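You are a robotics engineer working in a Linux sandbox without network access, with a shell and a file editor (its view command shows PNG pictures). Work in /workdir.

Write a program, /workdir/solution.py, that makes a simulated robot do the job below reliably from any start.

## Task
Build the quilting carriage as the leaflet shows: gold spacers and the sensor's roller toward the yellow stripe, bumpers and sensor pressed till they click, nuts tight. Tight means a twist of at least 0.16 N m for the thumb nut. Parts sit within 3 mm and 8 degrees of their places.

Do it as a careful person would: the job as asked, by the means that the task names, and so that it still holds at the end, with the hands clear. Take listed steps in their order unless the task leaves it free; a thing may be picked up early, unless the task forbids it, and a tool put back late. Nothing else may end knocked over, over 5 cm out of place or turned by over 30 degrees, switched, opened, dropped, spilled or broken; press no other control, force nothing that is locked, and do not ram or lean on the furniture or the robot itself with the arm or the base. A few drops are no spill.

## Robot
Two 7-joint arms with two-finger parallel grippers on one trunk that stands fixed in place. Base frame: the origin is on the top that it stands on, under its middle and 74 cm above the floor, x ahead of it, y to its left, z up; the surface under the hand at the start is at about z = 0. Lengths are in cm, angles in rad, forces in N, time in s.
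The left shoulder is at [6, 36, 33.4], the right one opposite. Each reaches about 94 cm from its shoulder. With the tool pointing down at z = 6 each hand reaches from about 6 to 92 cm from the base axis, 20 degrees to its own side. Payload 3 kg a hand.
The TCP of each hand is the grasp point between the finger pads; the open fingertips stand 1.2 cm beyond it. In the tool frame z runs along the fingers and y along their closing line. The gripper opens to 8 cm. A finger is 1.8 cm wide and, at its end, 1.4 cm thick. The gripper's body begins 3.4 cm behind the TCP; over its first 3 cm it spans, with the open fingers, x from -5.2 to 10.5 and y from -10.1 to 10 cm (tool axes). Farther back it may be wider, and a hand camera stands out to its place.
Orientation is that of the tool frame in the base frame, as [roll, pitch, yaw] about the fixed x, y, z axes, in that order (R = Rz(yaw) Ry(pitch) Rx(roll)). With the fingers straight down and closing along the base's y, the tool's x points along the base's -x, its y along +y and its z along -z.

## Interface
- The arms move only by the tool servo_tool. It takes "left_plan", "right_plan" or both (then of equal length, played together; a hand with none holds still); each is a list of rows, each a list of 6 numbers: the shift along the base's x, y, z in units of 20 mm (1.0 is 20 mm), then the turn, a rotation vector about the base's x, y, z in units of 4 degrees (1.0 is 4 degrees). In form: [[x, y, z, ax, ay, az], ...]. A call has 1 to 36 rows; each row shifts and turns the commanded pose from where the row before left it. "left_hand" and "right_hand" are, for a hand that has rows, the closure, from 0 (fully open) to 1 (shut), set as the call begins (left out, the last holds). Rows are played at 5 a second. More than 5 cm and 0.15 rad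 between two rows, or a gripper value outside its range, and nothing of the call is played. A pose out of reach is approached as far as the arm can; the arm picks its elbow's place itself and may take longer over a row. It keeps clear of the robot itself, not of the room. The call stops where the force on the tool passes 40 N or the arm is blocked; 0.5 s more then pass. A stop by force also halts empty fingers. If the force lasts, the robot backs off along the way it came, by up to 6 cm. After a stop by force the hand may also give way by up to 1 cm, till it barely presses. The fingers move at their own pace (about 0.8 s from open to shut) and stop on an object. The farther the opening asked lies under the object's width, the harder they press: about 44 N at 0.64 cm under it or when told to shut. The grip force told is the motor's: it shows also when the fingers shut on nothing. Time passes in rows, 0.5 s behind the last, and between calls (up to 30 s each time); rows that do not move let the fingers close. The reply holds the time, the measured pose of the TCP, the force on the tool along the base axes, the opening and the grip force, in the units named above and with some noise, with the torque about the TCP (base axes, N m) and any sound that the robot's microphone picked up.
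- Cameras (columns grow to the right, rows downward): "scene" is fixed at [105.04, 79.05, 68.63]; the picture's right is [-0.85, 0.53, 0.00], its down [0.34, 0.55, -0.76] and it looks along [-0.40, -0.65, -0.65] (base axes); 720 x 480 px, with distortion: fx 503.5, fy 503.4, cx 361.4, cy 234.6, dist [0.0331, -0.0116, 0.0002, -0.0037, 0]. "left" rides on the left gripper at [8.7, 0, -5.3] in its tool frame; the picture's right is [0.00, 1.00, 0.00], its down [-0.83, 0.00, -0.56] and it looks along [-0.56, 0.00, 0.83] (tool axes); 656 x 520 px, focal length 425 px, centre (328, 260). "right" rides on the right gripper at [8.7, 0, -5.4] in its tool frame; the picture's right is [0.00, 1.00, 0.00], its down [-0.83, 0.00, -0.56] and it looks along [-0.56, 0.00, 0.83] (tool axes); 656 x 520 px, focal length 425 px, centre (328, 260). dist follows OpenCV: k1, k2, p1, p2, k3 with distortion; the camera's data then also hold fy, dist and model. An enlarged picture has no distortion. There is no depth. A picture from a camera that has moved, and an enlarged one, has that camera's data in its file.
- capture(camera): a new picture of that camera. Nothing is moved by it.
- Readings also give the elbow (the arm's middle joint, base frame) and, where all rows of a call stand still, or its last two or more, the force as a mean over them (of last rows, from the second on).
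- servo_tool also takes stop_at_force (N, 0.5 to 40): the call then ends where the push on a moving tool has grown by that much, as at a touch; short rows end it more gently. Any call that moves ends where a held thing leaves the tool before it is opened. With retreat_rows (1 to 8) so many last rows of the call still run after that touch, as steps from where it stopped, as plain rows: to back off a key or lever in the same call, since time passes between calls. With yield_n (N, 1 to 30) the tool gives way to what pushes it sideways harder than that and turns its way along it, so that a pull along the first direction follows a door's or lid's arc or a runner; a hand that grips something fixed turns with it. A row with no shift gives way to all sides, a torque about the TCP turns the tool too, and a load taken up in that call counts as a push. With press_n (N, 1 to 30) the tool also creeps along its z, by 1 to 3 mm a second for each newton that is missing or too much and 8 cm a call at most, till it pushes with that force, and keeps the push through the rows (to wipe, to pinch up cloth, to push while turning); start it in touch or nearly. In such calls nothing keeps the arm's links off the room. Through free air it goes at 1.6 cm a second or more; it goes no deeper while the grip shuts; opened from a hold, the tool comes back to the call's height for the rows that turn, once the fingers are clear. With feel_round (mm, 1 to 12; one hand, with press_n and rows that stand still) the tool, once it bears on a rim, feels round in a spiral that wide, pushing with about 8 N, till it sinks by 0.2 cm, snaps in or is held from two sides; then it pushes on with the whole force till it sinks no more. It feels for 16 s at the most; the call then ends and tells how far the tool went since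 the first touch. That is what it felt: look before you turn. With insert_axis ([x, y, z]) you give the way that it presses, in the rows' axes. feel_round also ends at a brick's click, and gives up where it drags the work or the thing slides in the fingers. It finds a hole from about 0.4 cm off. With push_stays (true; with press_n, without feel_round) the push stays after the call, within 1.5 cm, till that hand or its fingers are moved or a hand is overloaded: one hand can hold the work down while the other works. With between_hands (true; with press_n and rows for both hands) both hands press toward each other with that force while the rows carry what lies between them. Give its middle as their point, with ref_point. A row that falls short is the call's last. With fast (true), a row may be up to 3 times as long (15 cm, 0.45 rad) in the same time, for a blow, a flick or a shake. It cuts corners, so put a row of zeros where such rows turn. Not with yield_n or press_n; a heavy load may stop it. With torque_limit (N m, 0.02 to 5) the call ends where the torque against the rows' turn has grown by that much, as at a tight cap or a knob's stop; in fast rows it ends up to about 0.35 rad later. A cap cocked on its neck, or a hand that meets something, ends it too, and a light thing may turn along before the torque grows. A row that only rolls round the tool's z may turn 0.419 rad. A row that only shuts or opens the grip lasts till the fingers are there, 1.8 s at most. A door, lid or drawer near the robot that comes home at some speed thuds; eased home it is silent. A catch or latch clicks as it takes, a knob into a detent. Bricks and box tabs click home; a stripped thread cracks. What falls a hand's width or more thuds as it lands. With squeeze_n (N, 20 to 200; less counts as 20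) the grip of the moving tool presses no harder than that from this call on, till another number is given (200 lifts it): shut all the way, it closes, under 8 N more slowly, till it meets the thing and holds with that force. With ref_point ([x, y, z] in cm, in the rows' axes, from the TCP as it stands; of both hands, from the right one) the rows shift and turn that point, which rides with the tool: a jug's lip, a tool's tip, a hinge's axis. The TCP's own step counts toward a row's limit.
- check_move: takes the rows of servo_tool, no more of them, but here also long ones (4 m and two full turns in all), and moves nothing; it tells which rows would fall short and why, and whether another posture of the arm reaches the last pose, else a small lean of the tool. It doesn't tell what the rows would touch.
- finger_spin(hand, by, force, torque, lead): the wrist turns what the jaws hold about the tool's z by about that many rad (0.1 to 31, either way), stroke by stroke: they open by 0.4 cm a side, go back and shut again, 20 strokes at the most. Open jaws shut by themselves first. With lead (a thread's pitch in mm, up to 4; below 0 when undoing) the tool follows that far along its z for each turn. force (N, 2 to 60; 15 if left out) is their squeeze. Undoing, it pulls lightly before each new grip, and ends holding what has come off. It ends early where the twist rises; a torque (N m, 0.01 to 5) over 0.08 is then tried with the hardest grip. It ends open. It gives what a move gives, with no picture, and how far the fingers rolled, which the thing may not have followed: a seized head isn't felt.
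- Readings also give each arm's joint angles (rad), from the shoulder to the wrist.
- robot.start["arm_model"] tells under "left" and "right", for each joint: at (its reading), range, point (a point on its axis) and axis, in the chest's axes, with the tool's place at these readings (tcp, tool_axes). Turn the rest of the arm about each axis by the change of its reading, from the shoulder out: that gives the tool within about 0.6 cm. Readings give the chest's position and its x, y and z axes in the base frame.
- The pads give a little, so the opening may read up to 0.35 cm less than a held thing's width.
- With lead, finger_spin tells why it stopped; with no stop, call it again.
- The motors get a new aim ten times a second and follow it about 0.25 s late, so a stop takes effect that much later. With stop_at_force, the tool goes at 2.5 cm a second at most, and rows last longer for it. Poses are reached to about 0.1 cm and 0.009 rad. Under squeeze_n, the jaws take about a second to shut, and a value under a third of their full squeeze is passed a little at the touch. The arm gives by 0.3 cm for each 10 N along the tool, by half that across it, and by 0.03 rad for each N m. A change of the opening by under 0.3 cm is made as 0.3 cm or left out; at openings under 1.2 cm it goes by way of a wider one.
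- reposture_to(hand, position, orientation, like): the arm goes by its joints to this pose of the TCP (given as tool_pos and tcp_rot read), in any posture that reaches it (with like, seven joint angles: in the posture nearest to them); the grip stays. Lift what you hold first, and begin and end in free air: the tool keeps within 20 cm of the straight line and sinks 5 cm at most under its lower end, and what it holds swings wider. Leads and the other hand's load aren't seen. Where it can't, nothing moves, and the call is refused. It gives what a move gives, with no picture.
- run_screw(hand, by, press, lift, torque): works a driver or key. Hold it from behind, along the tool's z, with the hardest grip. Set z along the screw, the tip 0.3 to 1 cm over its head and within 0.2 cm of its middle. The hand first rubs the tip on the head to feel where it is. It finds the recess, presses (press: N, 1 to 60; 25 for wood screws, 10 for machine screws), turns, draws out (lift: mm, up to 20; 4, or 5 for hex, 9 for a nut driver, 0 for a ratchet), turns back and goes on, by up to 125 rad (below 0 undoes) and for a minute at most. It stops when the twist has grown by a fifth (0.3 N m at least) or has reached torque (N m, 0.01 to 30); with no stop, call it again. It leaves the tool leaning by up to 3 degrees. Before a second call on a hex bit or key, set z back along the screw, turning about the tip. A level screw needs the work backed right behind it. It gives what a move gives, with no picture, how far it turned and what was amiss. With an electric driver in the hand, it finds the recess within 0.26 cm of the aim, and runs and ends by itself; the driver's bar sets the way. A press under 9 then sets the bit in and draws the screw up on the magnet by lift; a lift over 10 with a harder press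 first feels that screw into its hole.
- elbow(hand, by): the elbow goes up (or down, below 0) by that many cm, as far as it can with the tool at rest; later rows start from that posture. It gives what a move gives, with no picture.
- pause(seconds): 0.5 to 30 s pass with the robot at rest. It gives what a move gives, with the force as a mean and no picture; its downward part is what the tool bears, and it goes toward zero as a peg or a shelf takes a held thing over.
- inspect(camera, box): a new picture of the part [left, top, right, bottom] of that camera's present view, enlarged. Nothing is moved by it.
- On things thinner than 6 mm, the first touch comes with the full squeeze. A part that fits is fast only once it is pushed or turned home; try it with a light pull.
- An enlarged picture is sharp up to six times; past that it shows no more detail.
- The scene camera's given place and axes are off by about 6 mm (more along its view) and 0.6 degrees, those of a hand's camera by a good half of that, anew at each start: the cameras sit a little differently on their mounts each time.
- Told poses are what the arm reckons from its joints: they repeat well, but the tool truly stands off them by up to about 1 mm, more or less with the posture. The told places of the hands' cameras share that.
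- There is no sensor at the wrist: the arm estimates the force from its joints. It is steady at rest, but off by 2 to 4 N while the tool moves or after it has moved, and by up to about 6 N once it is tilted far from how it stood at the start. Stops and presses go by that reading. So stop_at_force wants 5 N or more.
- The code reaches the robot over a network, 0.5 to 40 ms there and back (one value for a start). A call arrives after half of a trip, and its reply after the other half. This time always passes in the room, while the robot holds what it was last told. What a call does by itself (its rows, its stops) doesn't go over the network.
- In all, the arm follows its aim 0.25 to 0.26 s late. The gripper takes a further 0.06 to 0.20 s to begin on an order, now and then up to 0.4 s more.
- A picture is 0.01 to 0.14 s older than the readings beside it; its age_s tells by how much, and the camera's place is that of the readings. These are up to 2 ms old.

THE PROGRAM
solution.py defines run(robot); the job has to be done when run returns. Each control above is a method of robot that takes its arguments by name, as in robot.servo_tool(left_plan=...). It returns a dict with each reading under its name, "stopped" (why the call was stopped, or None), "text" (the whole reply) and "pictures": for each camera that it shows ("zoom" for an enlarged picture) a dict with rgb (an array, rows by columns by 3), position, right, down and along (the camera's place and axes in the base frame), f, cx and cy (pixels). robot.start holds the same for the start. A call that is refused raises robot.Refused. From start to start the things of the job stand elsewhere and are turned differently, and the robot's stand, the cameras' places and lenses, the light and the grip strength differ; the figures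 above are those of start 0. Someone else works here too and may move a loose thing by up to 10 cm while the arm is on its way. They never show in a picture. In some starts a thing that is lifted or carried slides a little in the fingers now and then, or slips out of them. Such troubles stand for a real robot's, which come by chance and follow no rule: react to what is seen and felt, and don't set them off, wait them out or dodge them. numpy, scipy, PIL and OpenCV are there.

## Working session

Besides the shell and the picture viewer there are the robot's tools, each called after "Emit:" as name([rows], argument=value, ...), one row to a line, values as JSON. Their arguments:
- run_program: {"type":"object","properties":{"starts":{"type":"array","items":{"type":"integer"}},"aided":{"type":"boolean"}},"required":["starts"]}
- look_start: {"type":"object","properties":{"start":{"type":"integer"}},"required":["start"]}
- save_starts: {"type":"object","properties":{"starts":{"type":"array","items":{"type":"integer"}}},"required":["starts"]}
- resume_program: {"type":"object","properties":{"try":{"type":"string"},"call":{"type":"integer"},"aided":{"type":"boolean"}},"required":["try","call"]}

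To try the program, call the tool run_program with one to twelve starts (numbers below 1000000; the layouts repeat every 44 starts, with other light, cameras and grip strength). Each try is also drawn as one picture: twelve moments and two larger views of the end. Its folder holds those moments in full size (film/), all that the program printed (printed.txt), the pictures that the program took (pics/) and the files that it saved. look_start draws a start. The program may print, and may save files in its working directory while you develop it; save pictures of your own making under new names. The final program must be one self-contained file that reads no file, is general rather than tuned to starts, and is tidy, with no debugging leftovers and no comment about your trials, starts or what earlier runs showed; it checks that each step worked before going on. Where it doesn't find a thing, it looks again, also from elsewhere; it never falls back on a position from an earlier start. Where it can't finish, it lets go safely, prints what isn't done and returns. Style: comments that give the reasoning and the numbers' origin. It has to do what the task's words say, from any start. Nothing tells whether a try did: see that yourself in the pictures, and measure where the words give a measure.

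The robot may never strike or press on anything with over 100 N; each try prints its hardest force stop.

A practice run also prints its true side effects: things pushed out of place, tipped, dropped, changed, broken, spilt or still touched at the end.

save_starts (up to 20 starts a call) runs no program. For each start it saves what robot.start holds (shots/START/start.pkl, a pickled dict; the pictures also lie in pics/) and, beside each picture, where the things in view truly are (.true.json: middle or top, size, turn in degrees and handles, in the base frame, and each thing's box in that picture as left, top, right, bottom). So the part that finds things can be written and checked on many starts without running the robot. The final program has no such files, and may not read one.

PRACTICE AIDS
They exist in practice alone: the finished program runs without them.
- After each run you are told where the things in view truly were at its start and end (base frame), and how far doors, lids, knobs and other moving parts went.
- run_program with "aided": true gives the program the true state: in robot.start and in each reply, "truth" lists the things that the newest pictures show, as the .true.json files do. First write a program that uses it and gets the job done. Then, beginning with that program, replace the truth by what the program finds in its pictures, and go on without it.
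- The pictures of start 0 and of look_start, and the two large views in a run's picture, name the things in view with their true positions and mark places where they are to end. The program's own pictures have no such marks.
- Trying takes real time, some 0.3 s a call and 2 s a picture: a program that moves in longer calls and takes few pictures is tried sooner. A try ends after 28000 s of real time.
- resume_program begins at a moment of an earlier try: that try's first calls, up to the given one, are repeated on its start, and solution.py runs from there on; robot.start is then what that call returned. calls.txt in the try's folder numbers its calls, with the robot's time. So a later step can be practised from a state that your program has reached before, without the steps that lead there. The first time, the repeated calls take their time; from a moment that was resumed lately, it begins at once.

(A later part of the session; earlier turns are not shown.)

Emit:
run_program(starts=[139,271,7,51,3,5,9,11])

```text
start 139: the program ran to its end; ended at 604 s after 515 calls; force stops 0; side effects: none; picture: runs/040_start139/film.png
truly, at the start (base frame, cm): carriage plate middle [56.0, 14.0, 2.5], turned 90.0 degrees; hexagonal spacer middle [42.2, 5.0, 0.6], turned 153.0 degrees; steel washer middle [64.4, 34.5, 2.2], turned 90.0 degrees; grooved wheel middle [51.0, -21.0, 1.6], turned 90.0 degrees; hexagonal spacer middle [71.3, 13.5, 0.6], turned 57.0 degrees; grooved wheel middle [32.2, -10.5, 0.8], turned 154.0 degrees; steel washer middle [58.8, 34.5, 2.2], turned 90.0 degrees; round spacer middle [41.8, 16.9, 0.6], turned -50.0 degrees; steel washer middle [53.2, 34.5, 2.2], turned 90.0 degrees; grooved wheel middle [71.8, -3.5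, 0.8], turned 148.0 degrees; round spacer middle [40.0, 9.9, 0.6], turned 134.0 degrees; grooved wheel middle [67.8, -12.6, 1.6], turned 133.0 degrees; steel washer middle [47.6, 34.5, 2.2], turned 90.0 degrees; thumb nut middle [42.1, 33.8, 0.8], turned 137.0 degrees; stitch sensor middle [50.9, 47.3, 2.2], turned 90.0 degrees; thumb nut middle [58.8, 40.3, 2.0], turned 90.0 degrees
truly, at the end (base frame, cm): carriage plate middle [55.9, 14.0, 2.5], turned 90.0 degrees; steel washer middle [64.4, 34.5, 2.2], turned 90.0 degrees; grooved wheel middle [50.4, 6.5, 3.0], turned 90.0 degrees; grooved wheel middle [50.5, 21.6, 3.0], turned 153.0 degrees; steel washer middle [58.8, 34.5, 2.2], turned 90.0 degrees; steel washer middle [53.2, 34.5, 2.2], turned 90.0 degrees; grooved wheel middle [61.4, 21.6, 3.0], turned 148.0 degrees; grooved wheel middle [61.4, 6.5, 3.0], turned 135.0 degrees; steel washer middle [47.6, 34.5, 2.2], turned 90.0 degrees; thumb nut middle [42.1, 33.8, 0.8], turned 137.0 degrees; stitch sensor middle [57.0, 14.0, 2.0], turned 89.0 degrees; thumb nut middle [58.8, 40.3, 2.0], turned 90.0 degrees; thumb nut middle [53.2, 40.3, 2.0], turned 90.0 degrees; rubber bumper middle [55.9, 25.6, 1.6], turned 123.0 degrees; thumb nut middle [62.7, 55.3, 0.8], turned -57.0 degrees; rubber bumper middle [55.9, 2.4, 1.6], turned 105.0 degrees
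END []
LEFT 0

start 271: the program ran to its end; ended at 605 s after 514 calls; force stops 1, the hardest at 40 N; side effects: none; picture: runs/040_start271/film.png
truly, at the start (base frame, cm): carriage plate middle [56.0, 14.0, 2.5], turned 90.0 degrees; hexagonal spacer middle [42.2, 5.0, 0.6], turned 154.0 degrees; steel washer middle [64.4, 34.5, 2.2], turned 90.0 degrees; grooved wheel middle [51.0, -21.0, 1.6], turned 90.0 degrees; hexagonal spacer middle [71.3, 13.5, 0.6], turned 57.0 degrees; grooved wheel middle [32.3, -10.5, 0.8], turned 154.0 degrees; steel washer middle [58.8, 34.5, 2.2], turned 90.0 degrees; round spacer middle [41.8, 16.9, 0.6], turned -50.0 degrees; steel washer middle [53.2, 34.5, 2.2], turned 90.0 degrees; grooved wheel middle [71.8, -3.5, 0.8], turned 148.0 degrees; round spacer middle [40.0, 10.0, 0.6], turned 134.0 degrees; grooved wheel middle [67.8, -12.6, 1.6], turned 133.0 degrees; steel washer middle [47.6, 34.5, 2.2], turned 90.0 degrees; thumb nut middle [42.1, 33.8, 0.8], turned 137.0 degrees; stitch sensor middle [50.9, 47.3, 2.2], turned 90.0 degrees; thumb nut middle [58.8, 40.3, 2.0], turned 90.0 degrees
truly, at the end (base frame, cm): carriage plate middle [55.9, 14.1, 2.5], turned 90.0 degrees; steel washer middle [64.4, 34.5, 2.2], turned 90.0 degrees; grooved wheel middle [50.4, 6.6, 3.0], turned 90.0 degrees; grooved wheel middle [50.4, 21.6, 3.0], turned 154.0 degrees; steel washer middle [58.8, 34.5, 2.2], turned 90.0 degrees; steel washer middle [53.2, 34.5, 2.2], turned 90.0 degrees; grooved wheel middle [61.4, 21.6, 3.0], turned 150.0 degrees; grooved wheel middle [61.3, 6.5, 3.0], turned 137.0 degrees; steel washer middle [47.6, 34.5, 2.2], turned 90.0 degrees; thumb nut middle [42.1, 33.8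, 0.8], turned 137.0 degrees; stitch sensor middle [57.0, 14.1, 2.0], turned 89.0 degrees; thumb nut middle [58.8, 40.3, 2.0], turned 90.0 degrees; thumb nut middle [53.2, 40.3, 2.0], turned 90.0 degrees; rubber bumper middle [55.9, 25.7, 1.6], turned 116.0 degrees; thumb nut middle [62.7, 55.3, 0.8], turned -57.0 degrees; rubber bumper middle [55.9, 2.5, 1.6], turned 135.0 degrees
END ['stops so far: 1, the hardest at 40 N']
LEFT 0

start 7: the program ran to its end; ended at 1548 s after 1100 calls; force stops 0; side effects: none; picture: runs/040_start7/film.png
truly, at the start (base frame, cm): carriage plate middle [56.0, 14.0, 2.5], turned 90.0 degrees; hexagonal spacer middle [42.2, 5.0, 0.6], turned 154.0 degrees; steel washer middle [64.4, 34.5, 2.2], turned 90.0 degrees; grooved wheel middle [51.0, -21.0, 1.6], turned 90.0 degrees; hexagonal spacer middle [71.3, 13.5, 0.6], turned 57.0 degrees; grooved wheel middle [32.3, -10.5, 0.8], turned 154.0 degrees; steel washer middle [58.8, 34.5, 2.2], turned 90.0 degrees; round spacer middle [41.8, 16.9, 0.6], turned -50.0 degrees; steel washer middle [53.2, 34.5, 2.2], turned 90.0 degrees; grooved wheel middle [71.8, -3.5, 0.8], turned 148.0 degrees; round spacer middle [40.0, 10.0, 0.6], turned 134.0 degrees; grooved wheel middle [67.8, -12.6, 1.6], turned 133.0 degrees; steel washer middle [47.6, 34.5, 2.2], turned 90.0 degrees; thumb nut middle [42.1, 33.8, 0.8], turned 137.0 degrees; stitch sensor middle [50.9, 47.3, 2.2], turned 90.0 degrees; thumb nut middle [58.8, 40.3, 2.0], turned 90.0 degrees
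truly, at the end (base frame, cm): carriage plate middle [55.9, 13.9, 2.5], turned 90.0 degrees; hexagonal spacer middle [61.4, 6.4, 1.6], turned 152.0 degrees; steel washer middle [64.4, 34.4, 2.2], turned 90.0 degrees; grooved wheel middle [61.4, 21.4, 4.6], turned 96.0 degrees; grooved wheel middle [32.4, -10.4, 0.8], turned 141.0 degrees; steel washer middle [58.8, 34.5, 2.2], turned 90.0 degrees; round spacer middle [50.4, 21.4, 1.6], turned -49.0 degrees; steel washer middle [53.2, 34.5, 2.2], turned 90.0 degrees; grooved wheel middle [61.4, 21.4, 3.0], turned 148.0 degrees; round spacer middle [50.4, 6.4, 1.6], turned 143.0 degrees; grooved wheel middle [59.7, -10.2, 1.6], turned 107.0 degrees; steel washer middle [47.6, 34.5, 2.2], turned 90.0 degrees; thumb nut middle [42.1, 33.8, 0.8], turned 137.0 degrees; stitch sensor middle [57.0, 13.9, 2.0], turned 91.0 degrees; thumb nut middle [58.8, 40.3, 2.0], turned 90.0 degrees; thumb nut middle [53.2, 40.3, 2.0], turned 90.0 degrees
trouble: a part slipped out of the fingers
ODD ['the right tool went since the first touch: [-0.3, -0.19, -0.35]'] 203.5
trouble: the wheel at (5.5, 7.5) on the plate does not sit right
trouble: a part slipped out of the fingers
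trouble: a wheel would not lie level
trouble: a part slipped out of the fingers
trouble: a part slipped out of the fingers
trouble: the wheel at (5.5, 7.5) on the plate does not sit right
ODD ['the left tool went since the first touch: [-0.08, 0.08, -0.01]'] 1383.7
trouble: a wheel did not go onto its stud
ODD ['the left tool went since the first touch: [0.01, 0.12, -0.02]'] 1432.6
trouble: a wheel did not go onto its stud
ODD ['the left tool went since the first touch: [0.04, 0.1, 0.0]'] 1480.8
trouble: a wheel did not go onto its stud
ODD ['the left tool went since the first touch: [-0.04, 0.08, -0.02]'] 1529.2
trouble: a wheel did not go onto its stud
END []
LEFT 4

start 51: the program ran to its end; ended at 605 s after 515 calls; force stops 2, the hardest at 40 N; side effects: none; picture: runs/040_start51/film.png
truly, at the start (base frame, cm): carriage plate middle [56.0, 14.0, 2.5], turned 90.0 degrees; hexagonal spacer middle [42.2, 5.0, 0.6], turned 154.0 degrees; steel washer middle [64.4, 34.5, 2.2], turned 90.0 degrees; grooved wheel middle [51.0, -21.0, 1.6], turned 90.0 degrees; hexagonal spacer middle [71.3, 13.5, 0.6], turned 57.0 degrees; grooved wheel middle [32.3, -10.5, 0.8], turned 154.0 degrees; steel washer middle [58.8, 34.5, 2.2], turned 90.0 degrees; round spacer middle [41.8, 16.9, 0.6], turned -50.0 degrees; steel washer middle [53.2, 34.5, 2.2], turned 90.0 degrees; grooved wheel middle [71.8, -3.5, 0.8], turned 148.0 degrees; round spacer middle [40.0, 10.0, 0.6], turned 134.0 degrees; grooved wheel middle [67.8, -12.6, 1.6], turned 133.0 degrees; steel washer middle [47.6, 34.5, 2.2], turned 90.0 degrees; thumb nut middle [42.1, 33.8, 0.8], turned 137.0 degrees; stitch sensor middle [50.9, 47.3, 2.2], turned 90.0 degrees; thumb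 nut middle [58.8, 40.3, 2.0], turned 90.0 degrees
truly, at the end (base frame, cm): carriage plate middle [55.9, 14.1, 2.5], turned 90.0 degrees; steel washer middle [64.5, 34.5, 2.2], turned 90.0 degrees; grooved wheel middle [50.5, 6.5, 3.0], turned 90.0 degrees; grooved wheel middle [50.4, 21.5, 3.0], turned -162.0 degrees; steel washer middle [58.9, 34.5, 2.2], turned 90.0 degrees; steel washer middle [53.3, 34.6, 2.2], turned 90.0 degrees; grooved wheel middle [61.5, 21.5, 3.0], turned 149.0 degrees; grooved wheel middle [61.5, 6.5, 3.0], turned 144.0 degrees; steel washer middle [47.8, 34.6, 2.2], turned 90.0 degrees; thumb nut middle [42.1, 33.8, 0.8], turned 137.0 degrees; stitch sensor middle [57.0, 14.0, 2.0], turned 90.0 degrees; thumb nut middle [59.0, 40.3, 2.0], turned 90.0 degrees; thumb nut middle [53.4, 40.4, 2.0], turned 90.0 degrees; rubber bumper middle [55.9, 25.7, 1.6], turned 115.0 degrees; thumb nut middle [62.7, 55.3, 0.8], turned -57.0 degrees; rubber bumper middle [55.9, 2.5, 1.6], turned 122.0 degrees
END ['stops so far: 2, the hardest at 40 N']
LEFT 0

start 3: the program ran to its end; ended at 687 s after 559 calls; force stops 0; side effects: none; picture: runs/040_start3/film.png
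truly, at the start (base frame, cm): carriage plate middle [57.6, 15.5, 2.5], turned 94.0 degrees; hexagonal spacer middle [71.5, -14.5, 0.6], turned -147.0 degrees; steel washer middle [64.4, 34.5, 2.2], turned 90.0 degrees; grooved wheel middle [51.0, -21.0, 1.6], turned 90.0 degrees; hexagonal spacer middle [35.2, -18.3, 0.6], turned -44.0 degrees; grooved wheel middle [72.4, 3.0, 0.8], turned -43.0 degrees; steel washer middle [58.8, 34.5, 2.2], turned 90.0 degrees; round spacer middle [74.9, -3.9, 0.6], turned 87.0 degrees; steel washer middle [53.2, 34.5, 2.2], turned 90.0 degrees; grooved wheel middle [58.5, -4.8, 1.6], turned -139.0 degrees; round spacer middle [42.7, 23.1, 0.6], turned 96.0 degrees; grooved wheel middle [47.2, -13.0, 1.6], turned -162.0 degrees; steel washer middle [47.6, 34.5, 2.2], turned 90.0 degrees; thumb nut middle [43.5, 31.2, 1.1], turned 12.0 degrees; stitch sensor middle [50.9, 47.3, 2.2], turned 90.0 degrees; thumb nut middle [58.8, 40.3, 2.0], turned 90.0 degrees
truly, at the end (base frame, cm): carriage plate middle [57.4, 15.5, 2.5], turned 94.0 degrees; steel washer middle [64.5, 34.5, 2.2], turned 90.0 degrees; grooved wheel middle [52.6, 7.7, 3.0], turned 91.0 degrees; grooved wheel middle [62.4, 23.4, 3.0], turned -42.0 degrees; steel washer middle [58.9, 34.5, 2.2], turned 90.0 degrees; steel washer middle [53.3, 34.6, 2.2], turned 90.0 degrees; grooved wheel middle [63.5, 8.4, 3.0], turned -139.0 degrees; grooved wheel middle [51.3, 22.6, 3.0], turned -162.0 degrees; steel washer middle [47.7, 34.6, 2.2], turned 90.0 degrees; thumb nut middle [43.5, 31.2, 1.0], turned 12.0 degrees; stitch sensor middle [58.5, 15.6, 2.0], turned 94.0 degrees; thumb nut middle [58.9, 40.3, 2.0], turned 90.0 degrees; thumb nut middle [53.3,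 40.3, 2.0], turned 90.0 degrees; rubber bumper middle [58.3, 4.0, 1.6], turned 105.0 degrees; thumb nut middle [44.5, 53.9, 1.3], turned -169.0 degrees; rubber bumper middle [56.6, 27.1, 1.6], turned 107.0 degrees
trouble: a gold spacer has been moved
END []
LEFT 0

start 5: the program ran to its end; ended at 594 s after 481 calls; force stops 0; side effects: none; picture: runs/040_start5/film.png
truly, at the start (base frame, cm): carriage plate middle [56.1, 15.7, 2.5], turned 87.0 degrees; hexagonal spacer middle [72.4, 7.8, 0.6], turned 176.0 degrees; steel washer middle [64.4, 34.5, 2.2], turned 90.0 degrees; grooved wheel middle [51.2, -21.6, 1.6], turned 88.0 degrees; hexagonal spacer middle [41.9, 8.1, 0.6], turned -130.0 degrees; grooved wheel middle [46.0, -7.8, 1.6], turned 8.0 degrees; steel washer middle [58.8, 34.5, 2.2], turned 90.0 degrees; round spacer middle [39.9, -11.6, 0.6], turned -132.0 degrees; steel washer middle [53.2, 34.5, 2.2], turned 90.0 degrees; grooved wheel middle [65.7, -23.0, 1.6], turned -78.0 degrees; round spacer middle [42.1, 17.3, 0.6], turned -99.0 degrees; grooved wheel middle [69.1, -8.2, 1.4], turned 2.0 degrees; steel washer middle [47.6, 34.5, 2.2], turned 90.0 degrees; thumb nut middle [66.7, 43.2, 2.0], turned 124.0 degrees; stitch sensor middle [50.9, 47.3, 2.2], turned 90.0 degrees; thumb nut middle [58.8, 40.3, 2.0], turned 90.0 degrees
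truly, at the end (base frame, cm): carriage plate middle [55.9, 15.8, 2.5], turned 87.0 degrees; steel washer middle [64.4, 34.7, 2.2], turned 90.0 degrees; grooved wheel middle [50.8, 23.6, 3.0], turned 88.0 degrees; grooved wheel middle [61.1, 8.1, 3.0], turned 7.0 degrees; steel washer middle [58.8, 34.6, 2.2], turned 90.0 degrees; steel washer middle [53.2, 34.6, 2.2], turned 90.0 degrees; grooved wheel middle [50.1, 8.6, 3.0], turned -78.0 degrees; grooved wheel middle [61.8, 23.1, 3.0], turned 6.0 degrees; steel washer middle [47.6, 34.6, 2.2], turned 90.0 degrees; thumb nut middle [61.4, 43.5, 2.0], turned 125.0 degrees; stitch sensor middle [57.0, 15.7, 2.0], turned 87.0 degrees; thumb nut middle [58.8, 40.4, 2.0], turned 90.0 degrees; thumb nut middle [53.2, 40.4, 2.0], turned 90.0 degrees; rubber bumper middle [56.5, 27.4, 1.6], turned 127.0 degrees; thumb nut middle [69.1, 36.2, 0.8], turned -13.0 degrees; rubber bumper middle [55.4, 4.2, 1.6], turned -120.0 degrees
END []
LEFT 0

start 9: the program ran to its end; ended at 752 s after 617 calls; force stops 0; side effects: none; picture: runs/040_start9/film.png
truly, at the start (base frame, cm): carriage plate middle [57.5, 12.1, 2.5], turned 91.0 degrees; hexagonal spacer middle [74.7, 14.3, 0.6], turned -128.0 degrees; steel washer middle [64.4, 34.5, 2.2], turned 90.0 degrees; grooved wheel middle [51.0, -21.0, 1.6], turned 90.0 degrees; hexagonal spacer middle [56.3, -8.1, 1.4], turned 69.0 degrees; grooved wheel middle [73.2, -13.0, 0.8], turned -15.0 degrees; steel washer middle [58.8, 34.5, 2.2], turned 90.0 degrees; round spacer middle [33.4, -16.5, 0.6], turned -36.0 degrees; steel washer middle [53.2, 34.5, 2.2], turned 90.0 degrees; grooved wheel middle [43.3, -17.8, 1.3], turned -48.0 degrees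; round spacer middle [67.1, -23.7, 1.4], turned -96.0 degrees; grooved wheel middle [53.2, -28.8, 0.8], turned -110.0 degrees; steel washer middle [47.6, 34.5, 2.2], turned 90.0 degrees; thumb nut middle [44.8, 47.0, 2.0], turned -56.0 degrees; stitch sensor middle [50.9, 47.3, 2.2], turned 90.0 degrees; thumb nut middle [58.8, 40.3, 2.0], turned 90.0 degrees
truly, at the end (base frame, cm): carriage plate middle [57.3, 12.1, 2.5], turned 91.0 degrees; steel washer middle [64.4, 34.5, 2.2], turned 90.0 degrees; grooved wheel middle [62.9, 4.7, 3.0], turned 90.0 degrees; grooved wheel middle [62.7, 19.7, 3.0], turned 0.0 degrees; steel washer middle [58.8, 34.5, 2.2], turned 90.0 degrees; steel washer middle [53.2, 34.5, 2.2], turned 90.0 degrees; grooved wheel middle [51.7, 19.5, 3.0], turned -53.0 degrees; grooved wheel middle [52.0, 4.5, 3.0], turned -111.0 degrees; steel washer middle [47.6, 34.5, 2.2], turned 90.0 degrees; thumb nut middle [44.8, 47.0, 2.0], turned -56.0 degrees; stitch sensor middle [58.4, 12.1, 2.0], turned 91.0 degrees; thumb nut middle [58.8, 40.3, 2.0], turned 90.0 degrees; thumb nut middle [53.2, 40.3, 2.0], turned 90.0 degrees; rubber bumper middle [57.1, 23.7, 1.6], turned 90.0 degrees; thumb nut middle [52.5, 56.7, 0.8], turned -162.0 degrees; rubber bumper middle [57.6, 0.5, 1.6], turned 105.0 degrees
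trouble: a bumper has been moved
trouble: a bumper's stem missed the holder's hole
END []
LEFT 0

start 11: the program ran to its end; ended at 717 s after 588 calls; force stops 0; side effects: none; picture: runs/040_start11/film.png
truly, at the start (base frame, cm): carriage plate middle [56.0, 14.0, 2.5], turned 90.0 degrees; hexagonal spacer middle [70.5, -25.9, 0.6], turned 25.0 degrees; steel washer middle [64.4, 34.5, 2.2], turned 90.0 degrees; grooved wheel middle [51.0, -21.0, 1.6], turned 90.0 degrees; hexagonal spacer middle [42.2, 20.8, 0.6], turned 116.0 degrees; grooved wheel middle [56.9, -30.5, 0.8], turned 26.0 degrees; steel washer middle [58.8, 34.5, 2.2], turned 90.0 degrees; round spacer middle [59.5, -14.0, 1.4], turned -107.0 degrees; steel washer middle [53.2, 34.5, 2.2], turned 90.0 degrees; grooved wheel middle [71.8, 5.7, 0.8], turned 107.0 degrees; round spacer middle [32.1, -12.2, 0.6], turned -173.0 degrees; grooved wheel middle [46.0, -8.7, 1.6], turned -33.0 degrees; steel washer middle [47.6, 34.5, 2.2], turned 90.0 degrees; thumb nut middle [66.7, 45.0, 2.0], turned -164.0 degrees; stitch sensor middle [50.9, 47.3, 2.2], turned 90.0 degrees; thumb nut middle [58.8, 40.3, 2.0], turned 90.0 degrees
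truly, at the end (base frame, cm): carriage plate middle [55.8, 14.1, 2.5], turned 90.0 degrees; steel washer middle [64.4, 34.5, 2.2], turned 90.0 degrees; grooved wheel middle [50.3, 6.5, 3.0], turned 91.0 degrees; grooved wheel middle [50.3, 21.6, 3.0], turned 20.0 degrees; steel washer middle [58.8, 34.5, 2.2], turned 90.0 degrees; steel washer middle [53.2, 34.5, 2.2], turned 90.0 degrees; grooved wheel middle [61.2, 21.5, 3.0], turned 107.0 degrees; grooved wheel middle [61.3, 6.6, 3.0], turned -32.0 degrees; steel washer middle [47.6, 34.5, 2.2], turned 90.0 degrees; thumb nut middle [66.7, 45.0, 2.0], turned -164.0 degrees; stitch sensor middle [56.9, 14.1, 2.0], turned 90.0 degrees; thumb nut middle [58.8, 40.3, 2.0], turned 90.0 degrees; thumb nut middle [53.2, 40.3, 2.0], turned 90.0 degrees; rubber bumper middle [55.8, 25.7, 1.6], turned 106.0 degrees; thumb nut middle [70.0, 50.8, 0.8], turned 71.0 degrees; rubber bumper middle [55.8, 2.5, 1.6], turned 14.0 degrees
trouble: a part slipped out of the fingers
trouble: a part slipped out of the fingers
END []
LEFT 0
```

```bash
cd /workdir && grep -n "=====\|TROUBLE" runs/040_start7/log.txt | cut -c1-160; ls runs/040_start7 | head -100 | tr '\n' ' '
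```

```text
47:===== sensor at (0, 0) on the plate 94.0 157
68:TROUBLE a part slipped out of the fingers
92:===== sensor at (0, 0) on the plate 167.7 279
129:===== bumper at (0, -11.6) on the plate 209.4 353
206:===== bumper at (0, 11.6) on the plate 300.6 526
263:===== gold spacer at (5.5, 7.5) on the plate 354.9 631
297:===== gold spacer at (5.5, -7.5) on the plate 385.7 685
355:===== round spacer at (-5.5, 7.5) on the plate 447.4 782
404:===== round spacer at (-5.5, -7.5) on the plate 495.6 861
453:===== wheel at (5.5, 7.5) on the plate 542.1 941
485:TROUBLE the wheel at (5.5, 7.5) on the plate does not sit right
505:===== wheel at (5.5, 7.5) on the plate 611.7 1063
530:TROUBLE a part slipped out of the fingers
554:===== wheel at (5.5, 7.5) on the plate 705.4 1210
684:TROUBLE a wheel would not lie level
685:===== wheel at (5.5, 7.5) on the plate 963.6 1685
700:TROUBLE a part slipped out of the fingers
727:===== wheel at (5.5, 7.5) on the plate 1057.7 1832
763:TROUBLE a part slipped out of the fingers
787:===== wheel at (5.5, 7.5) on the plate 1185.3 2044
827:TROUBLE the wheel at (5.5, 7.5) on the plate does not sit right
845:===== wheel at (5.5, 7.5) on the plate 1267.6 2177
951:TROUBLE a wheel did not go onto its stud
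958:===== wheel at (5.5, 7.5) on the plate 1395.1 2430
985:TROUBLE a wheel did not go onto its stud
992:===== wheel at (5.5, 7.5) on the plate 1443.8 2577
1019:TROUBLE a wheel did not go onto its stud
1026:===== wheel at (5.5, 7.5) on the plate 1492.1 2723
1053:TROUBLE a wheel did not go onto its stud
calls.txt film film.png log.txt pics printed.txt rec.pkl solution.py v001_look.jpg v002_look.jpg v003_sight.jpg v004_look.jpg v005_look.jpg v006_look.jpg v007_sight.jpg v008_verify.jpg v009_look.jpg v010_look.jpg v011_look.jpg v012_look.jpg v013_sight.jpg v014_look.jpg v015_look.jpg v016_sight.jpg v017_verify.jpg v018_look.jpg v019_look.jpg v020_sight.jpg v021_look.jpg v022_look.jpg v023_sight.jpg v024_verify.jpg v025_top.jpg v026_look.jpg v027_look.jpg v028_sight.jpg v029_verify.jpg v030_look.jpg v031_look.jpg v032_look.jpg v033_look.jpg v034_look.jpg v035_look.jpg v036_look.jpg v037_sight.jpg v038_verify.jpg v039_look.jpg v040_look.jpg v041_look.jpg v042_look.jpg v043_sight.jpg v044_verify.jpg v045_look.jpg v046_look.jpg v047_look.jpg v048_look.jpg v049_sight.jpg v050_verify.jpg v051_look.jpg v052_look.jpg v053_sight.jpg v054_verify.jpg v055_look.jpg v056_look.jpg v057_look.jpg v058_look.jpg v059_look.jpg v060_look.jpg v061_look.jpg v062_look.jpg v063_look.jpg v064_look.jpg v065_look.jpg v066_look.jpg v067_look.jpg v068_look.jpg v069_look.jpg v070_look.jpg v071_look.jpg v072_look.jpg v073_look.jpg v074_look.jpg v075_look.jpg v076_look.jpg v077_top.jpg v078_look.jpg v079_look.jpg v080_look.jpg v081_look.jpg v082_look.jpg v083_look.jpg v084_look.jpg v085_look.jpg v086_look.jpg v087_sight.jpg v088_verify.jpg v089_top.jpg v090_look.jpg v091_look.jpg v092_look.jpg 
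```

```bash
cd /workdir && python k5.py 'runs/040_*' 2>&1 | head -30; grep -h "sweep" runs/040_*/log.txt | sort | uniq -c | sort -rn | head -30
```

```text
1.3 1 040_start3 152.7 left [-0.33  0.29  0.    2.93 -0.12 -0.06  0.31] [35.44 44.77  1.58] 30 stopped in row 13 (l
1.5 1 040_start5 407.7 left [ 0.68  0.68  0.24  2.04 -0.36  0.46  0.94] [ 40.07 -11.42   1.33] -15 
1.7 1 040_start11 302.3 left [ 0.17  0.39  0.12  2.67 -0.47  0.1   0.17] [42.11 20.81  1.34] -33 
1.9 1 040_start5 410.2 left [ 0.67  0.65  0.26  2.05 -0.35  0.48  0.93] [ 40.08 -11.47   2.6 ] -15 
2.4 1 040_start3 507.9 left [ 0.17  0.38  0.07  2.68 -0.4   0.09  0.65] [42.86 23.09  1.5 ] 0 
2.7 1 040_start3 510.1 left [ 0.14  0.34  0.11  2.69 -0.38  0.12  0.63] [42.88 23.05  2.67] 0 
2.9 1 040_start3 149.4 left [-0.38  0.14  0.05  2.96 -0.13  0.06  0.32] [35.43 44.77  4.65] 30 
3.1 0 040_start51 530.8 right [-0.35  0.72  1.06  2.65  1.34 -0.2  -2.64] [ 32.28 -10.26   1.76] -255 
3.3 1 040_start9 309.8 left [ 1.09  1.02 -0.37  1.47 -0.66  0.68 -1.2 ] [ 62.14 -10.55   2.53] -150 
3.3 1 040_start9 310.9 left [ 1.09  1.02 -0.37  1.47 -0.66  0.68 -1.2 ] [ 62.15 -10.55   2.52] -150 
     16      sweep right -1.5 28.0 -1.5
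     10      sweep left 0.6 4.4 0.6
     10      sweep left 0.5 4.4 0.5
     10      sweep left 0.4 4.4 0.4
      5      sweep right -1.4 28.0 -1.4
      2      sweep left 1.9 14.6 1.9
      2      sweep left 1.9 1.9 12.1
      1      sweep right -1.3 28.0 -1.3
      1      sweep right -0.6 11.5 -0.6
      1      sweep left 2.0 2.0 12.1
      1      sweep left 2.0 14.6 2.0
      1      sweep left 1.9 15.2 1.9
      1      sweep left 1.9 14.5 1.9
      1      sweep left 1.9 1.9 12.4
      1      sweep left 1.9 1.9 12.0
      1      sweep left 1.8 9.8 1.8
      1      sweep left 1.8 10.8 1.8
      1      sweep left 1.7 5.5 1.7
      1      sweep left 1.7 1.7 12.4
      1      sweep left 1.6 5.2 1.6
      1      sweep left 1.6 14.9 1.6
      1      sweep left 1.2 9.7 1.2
```

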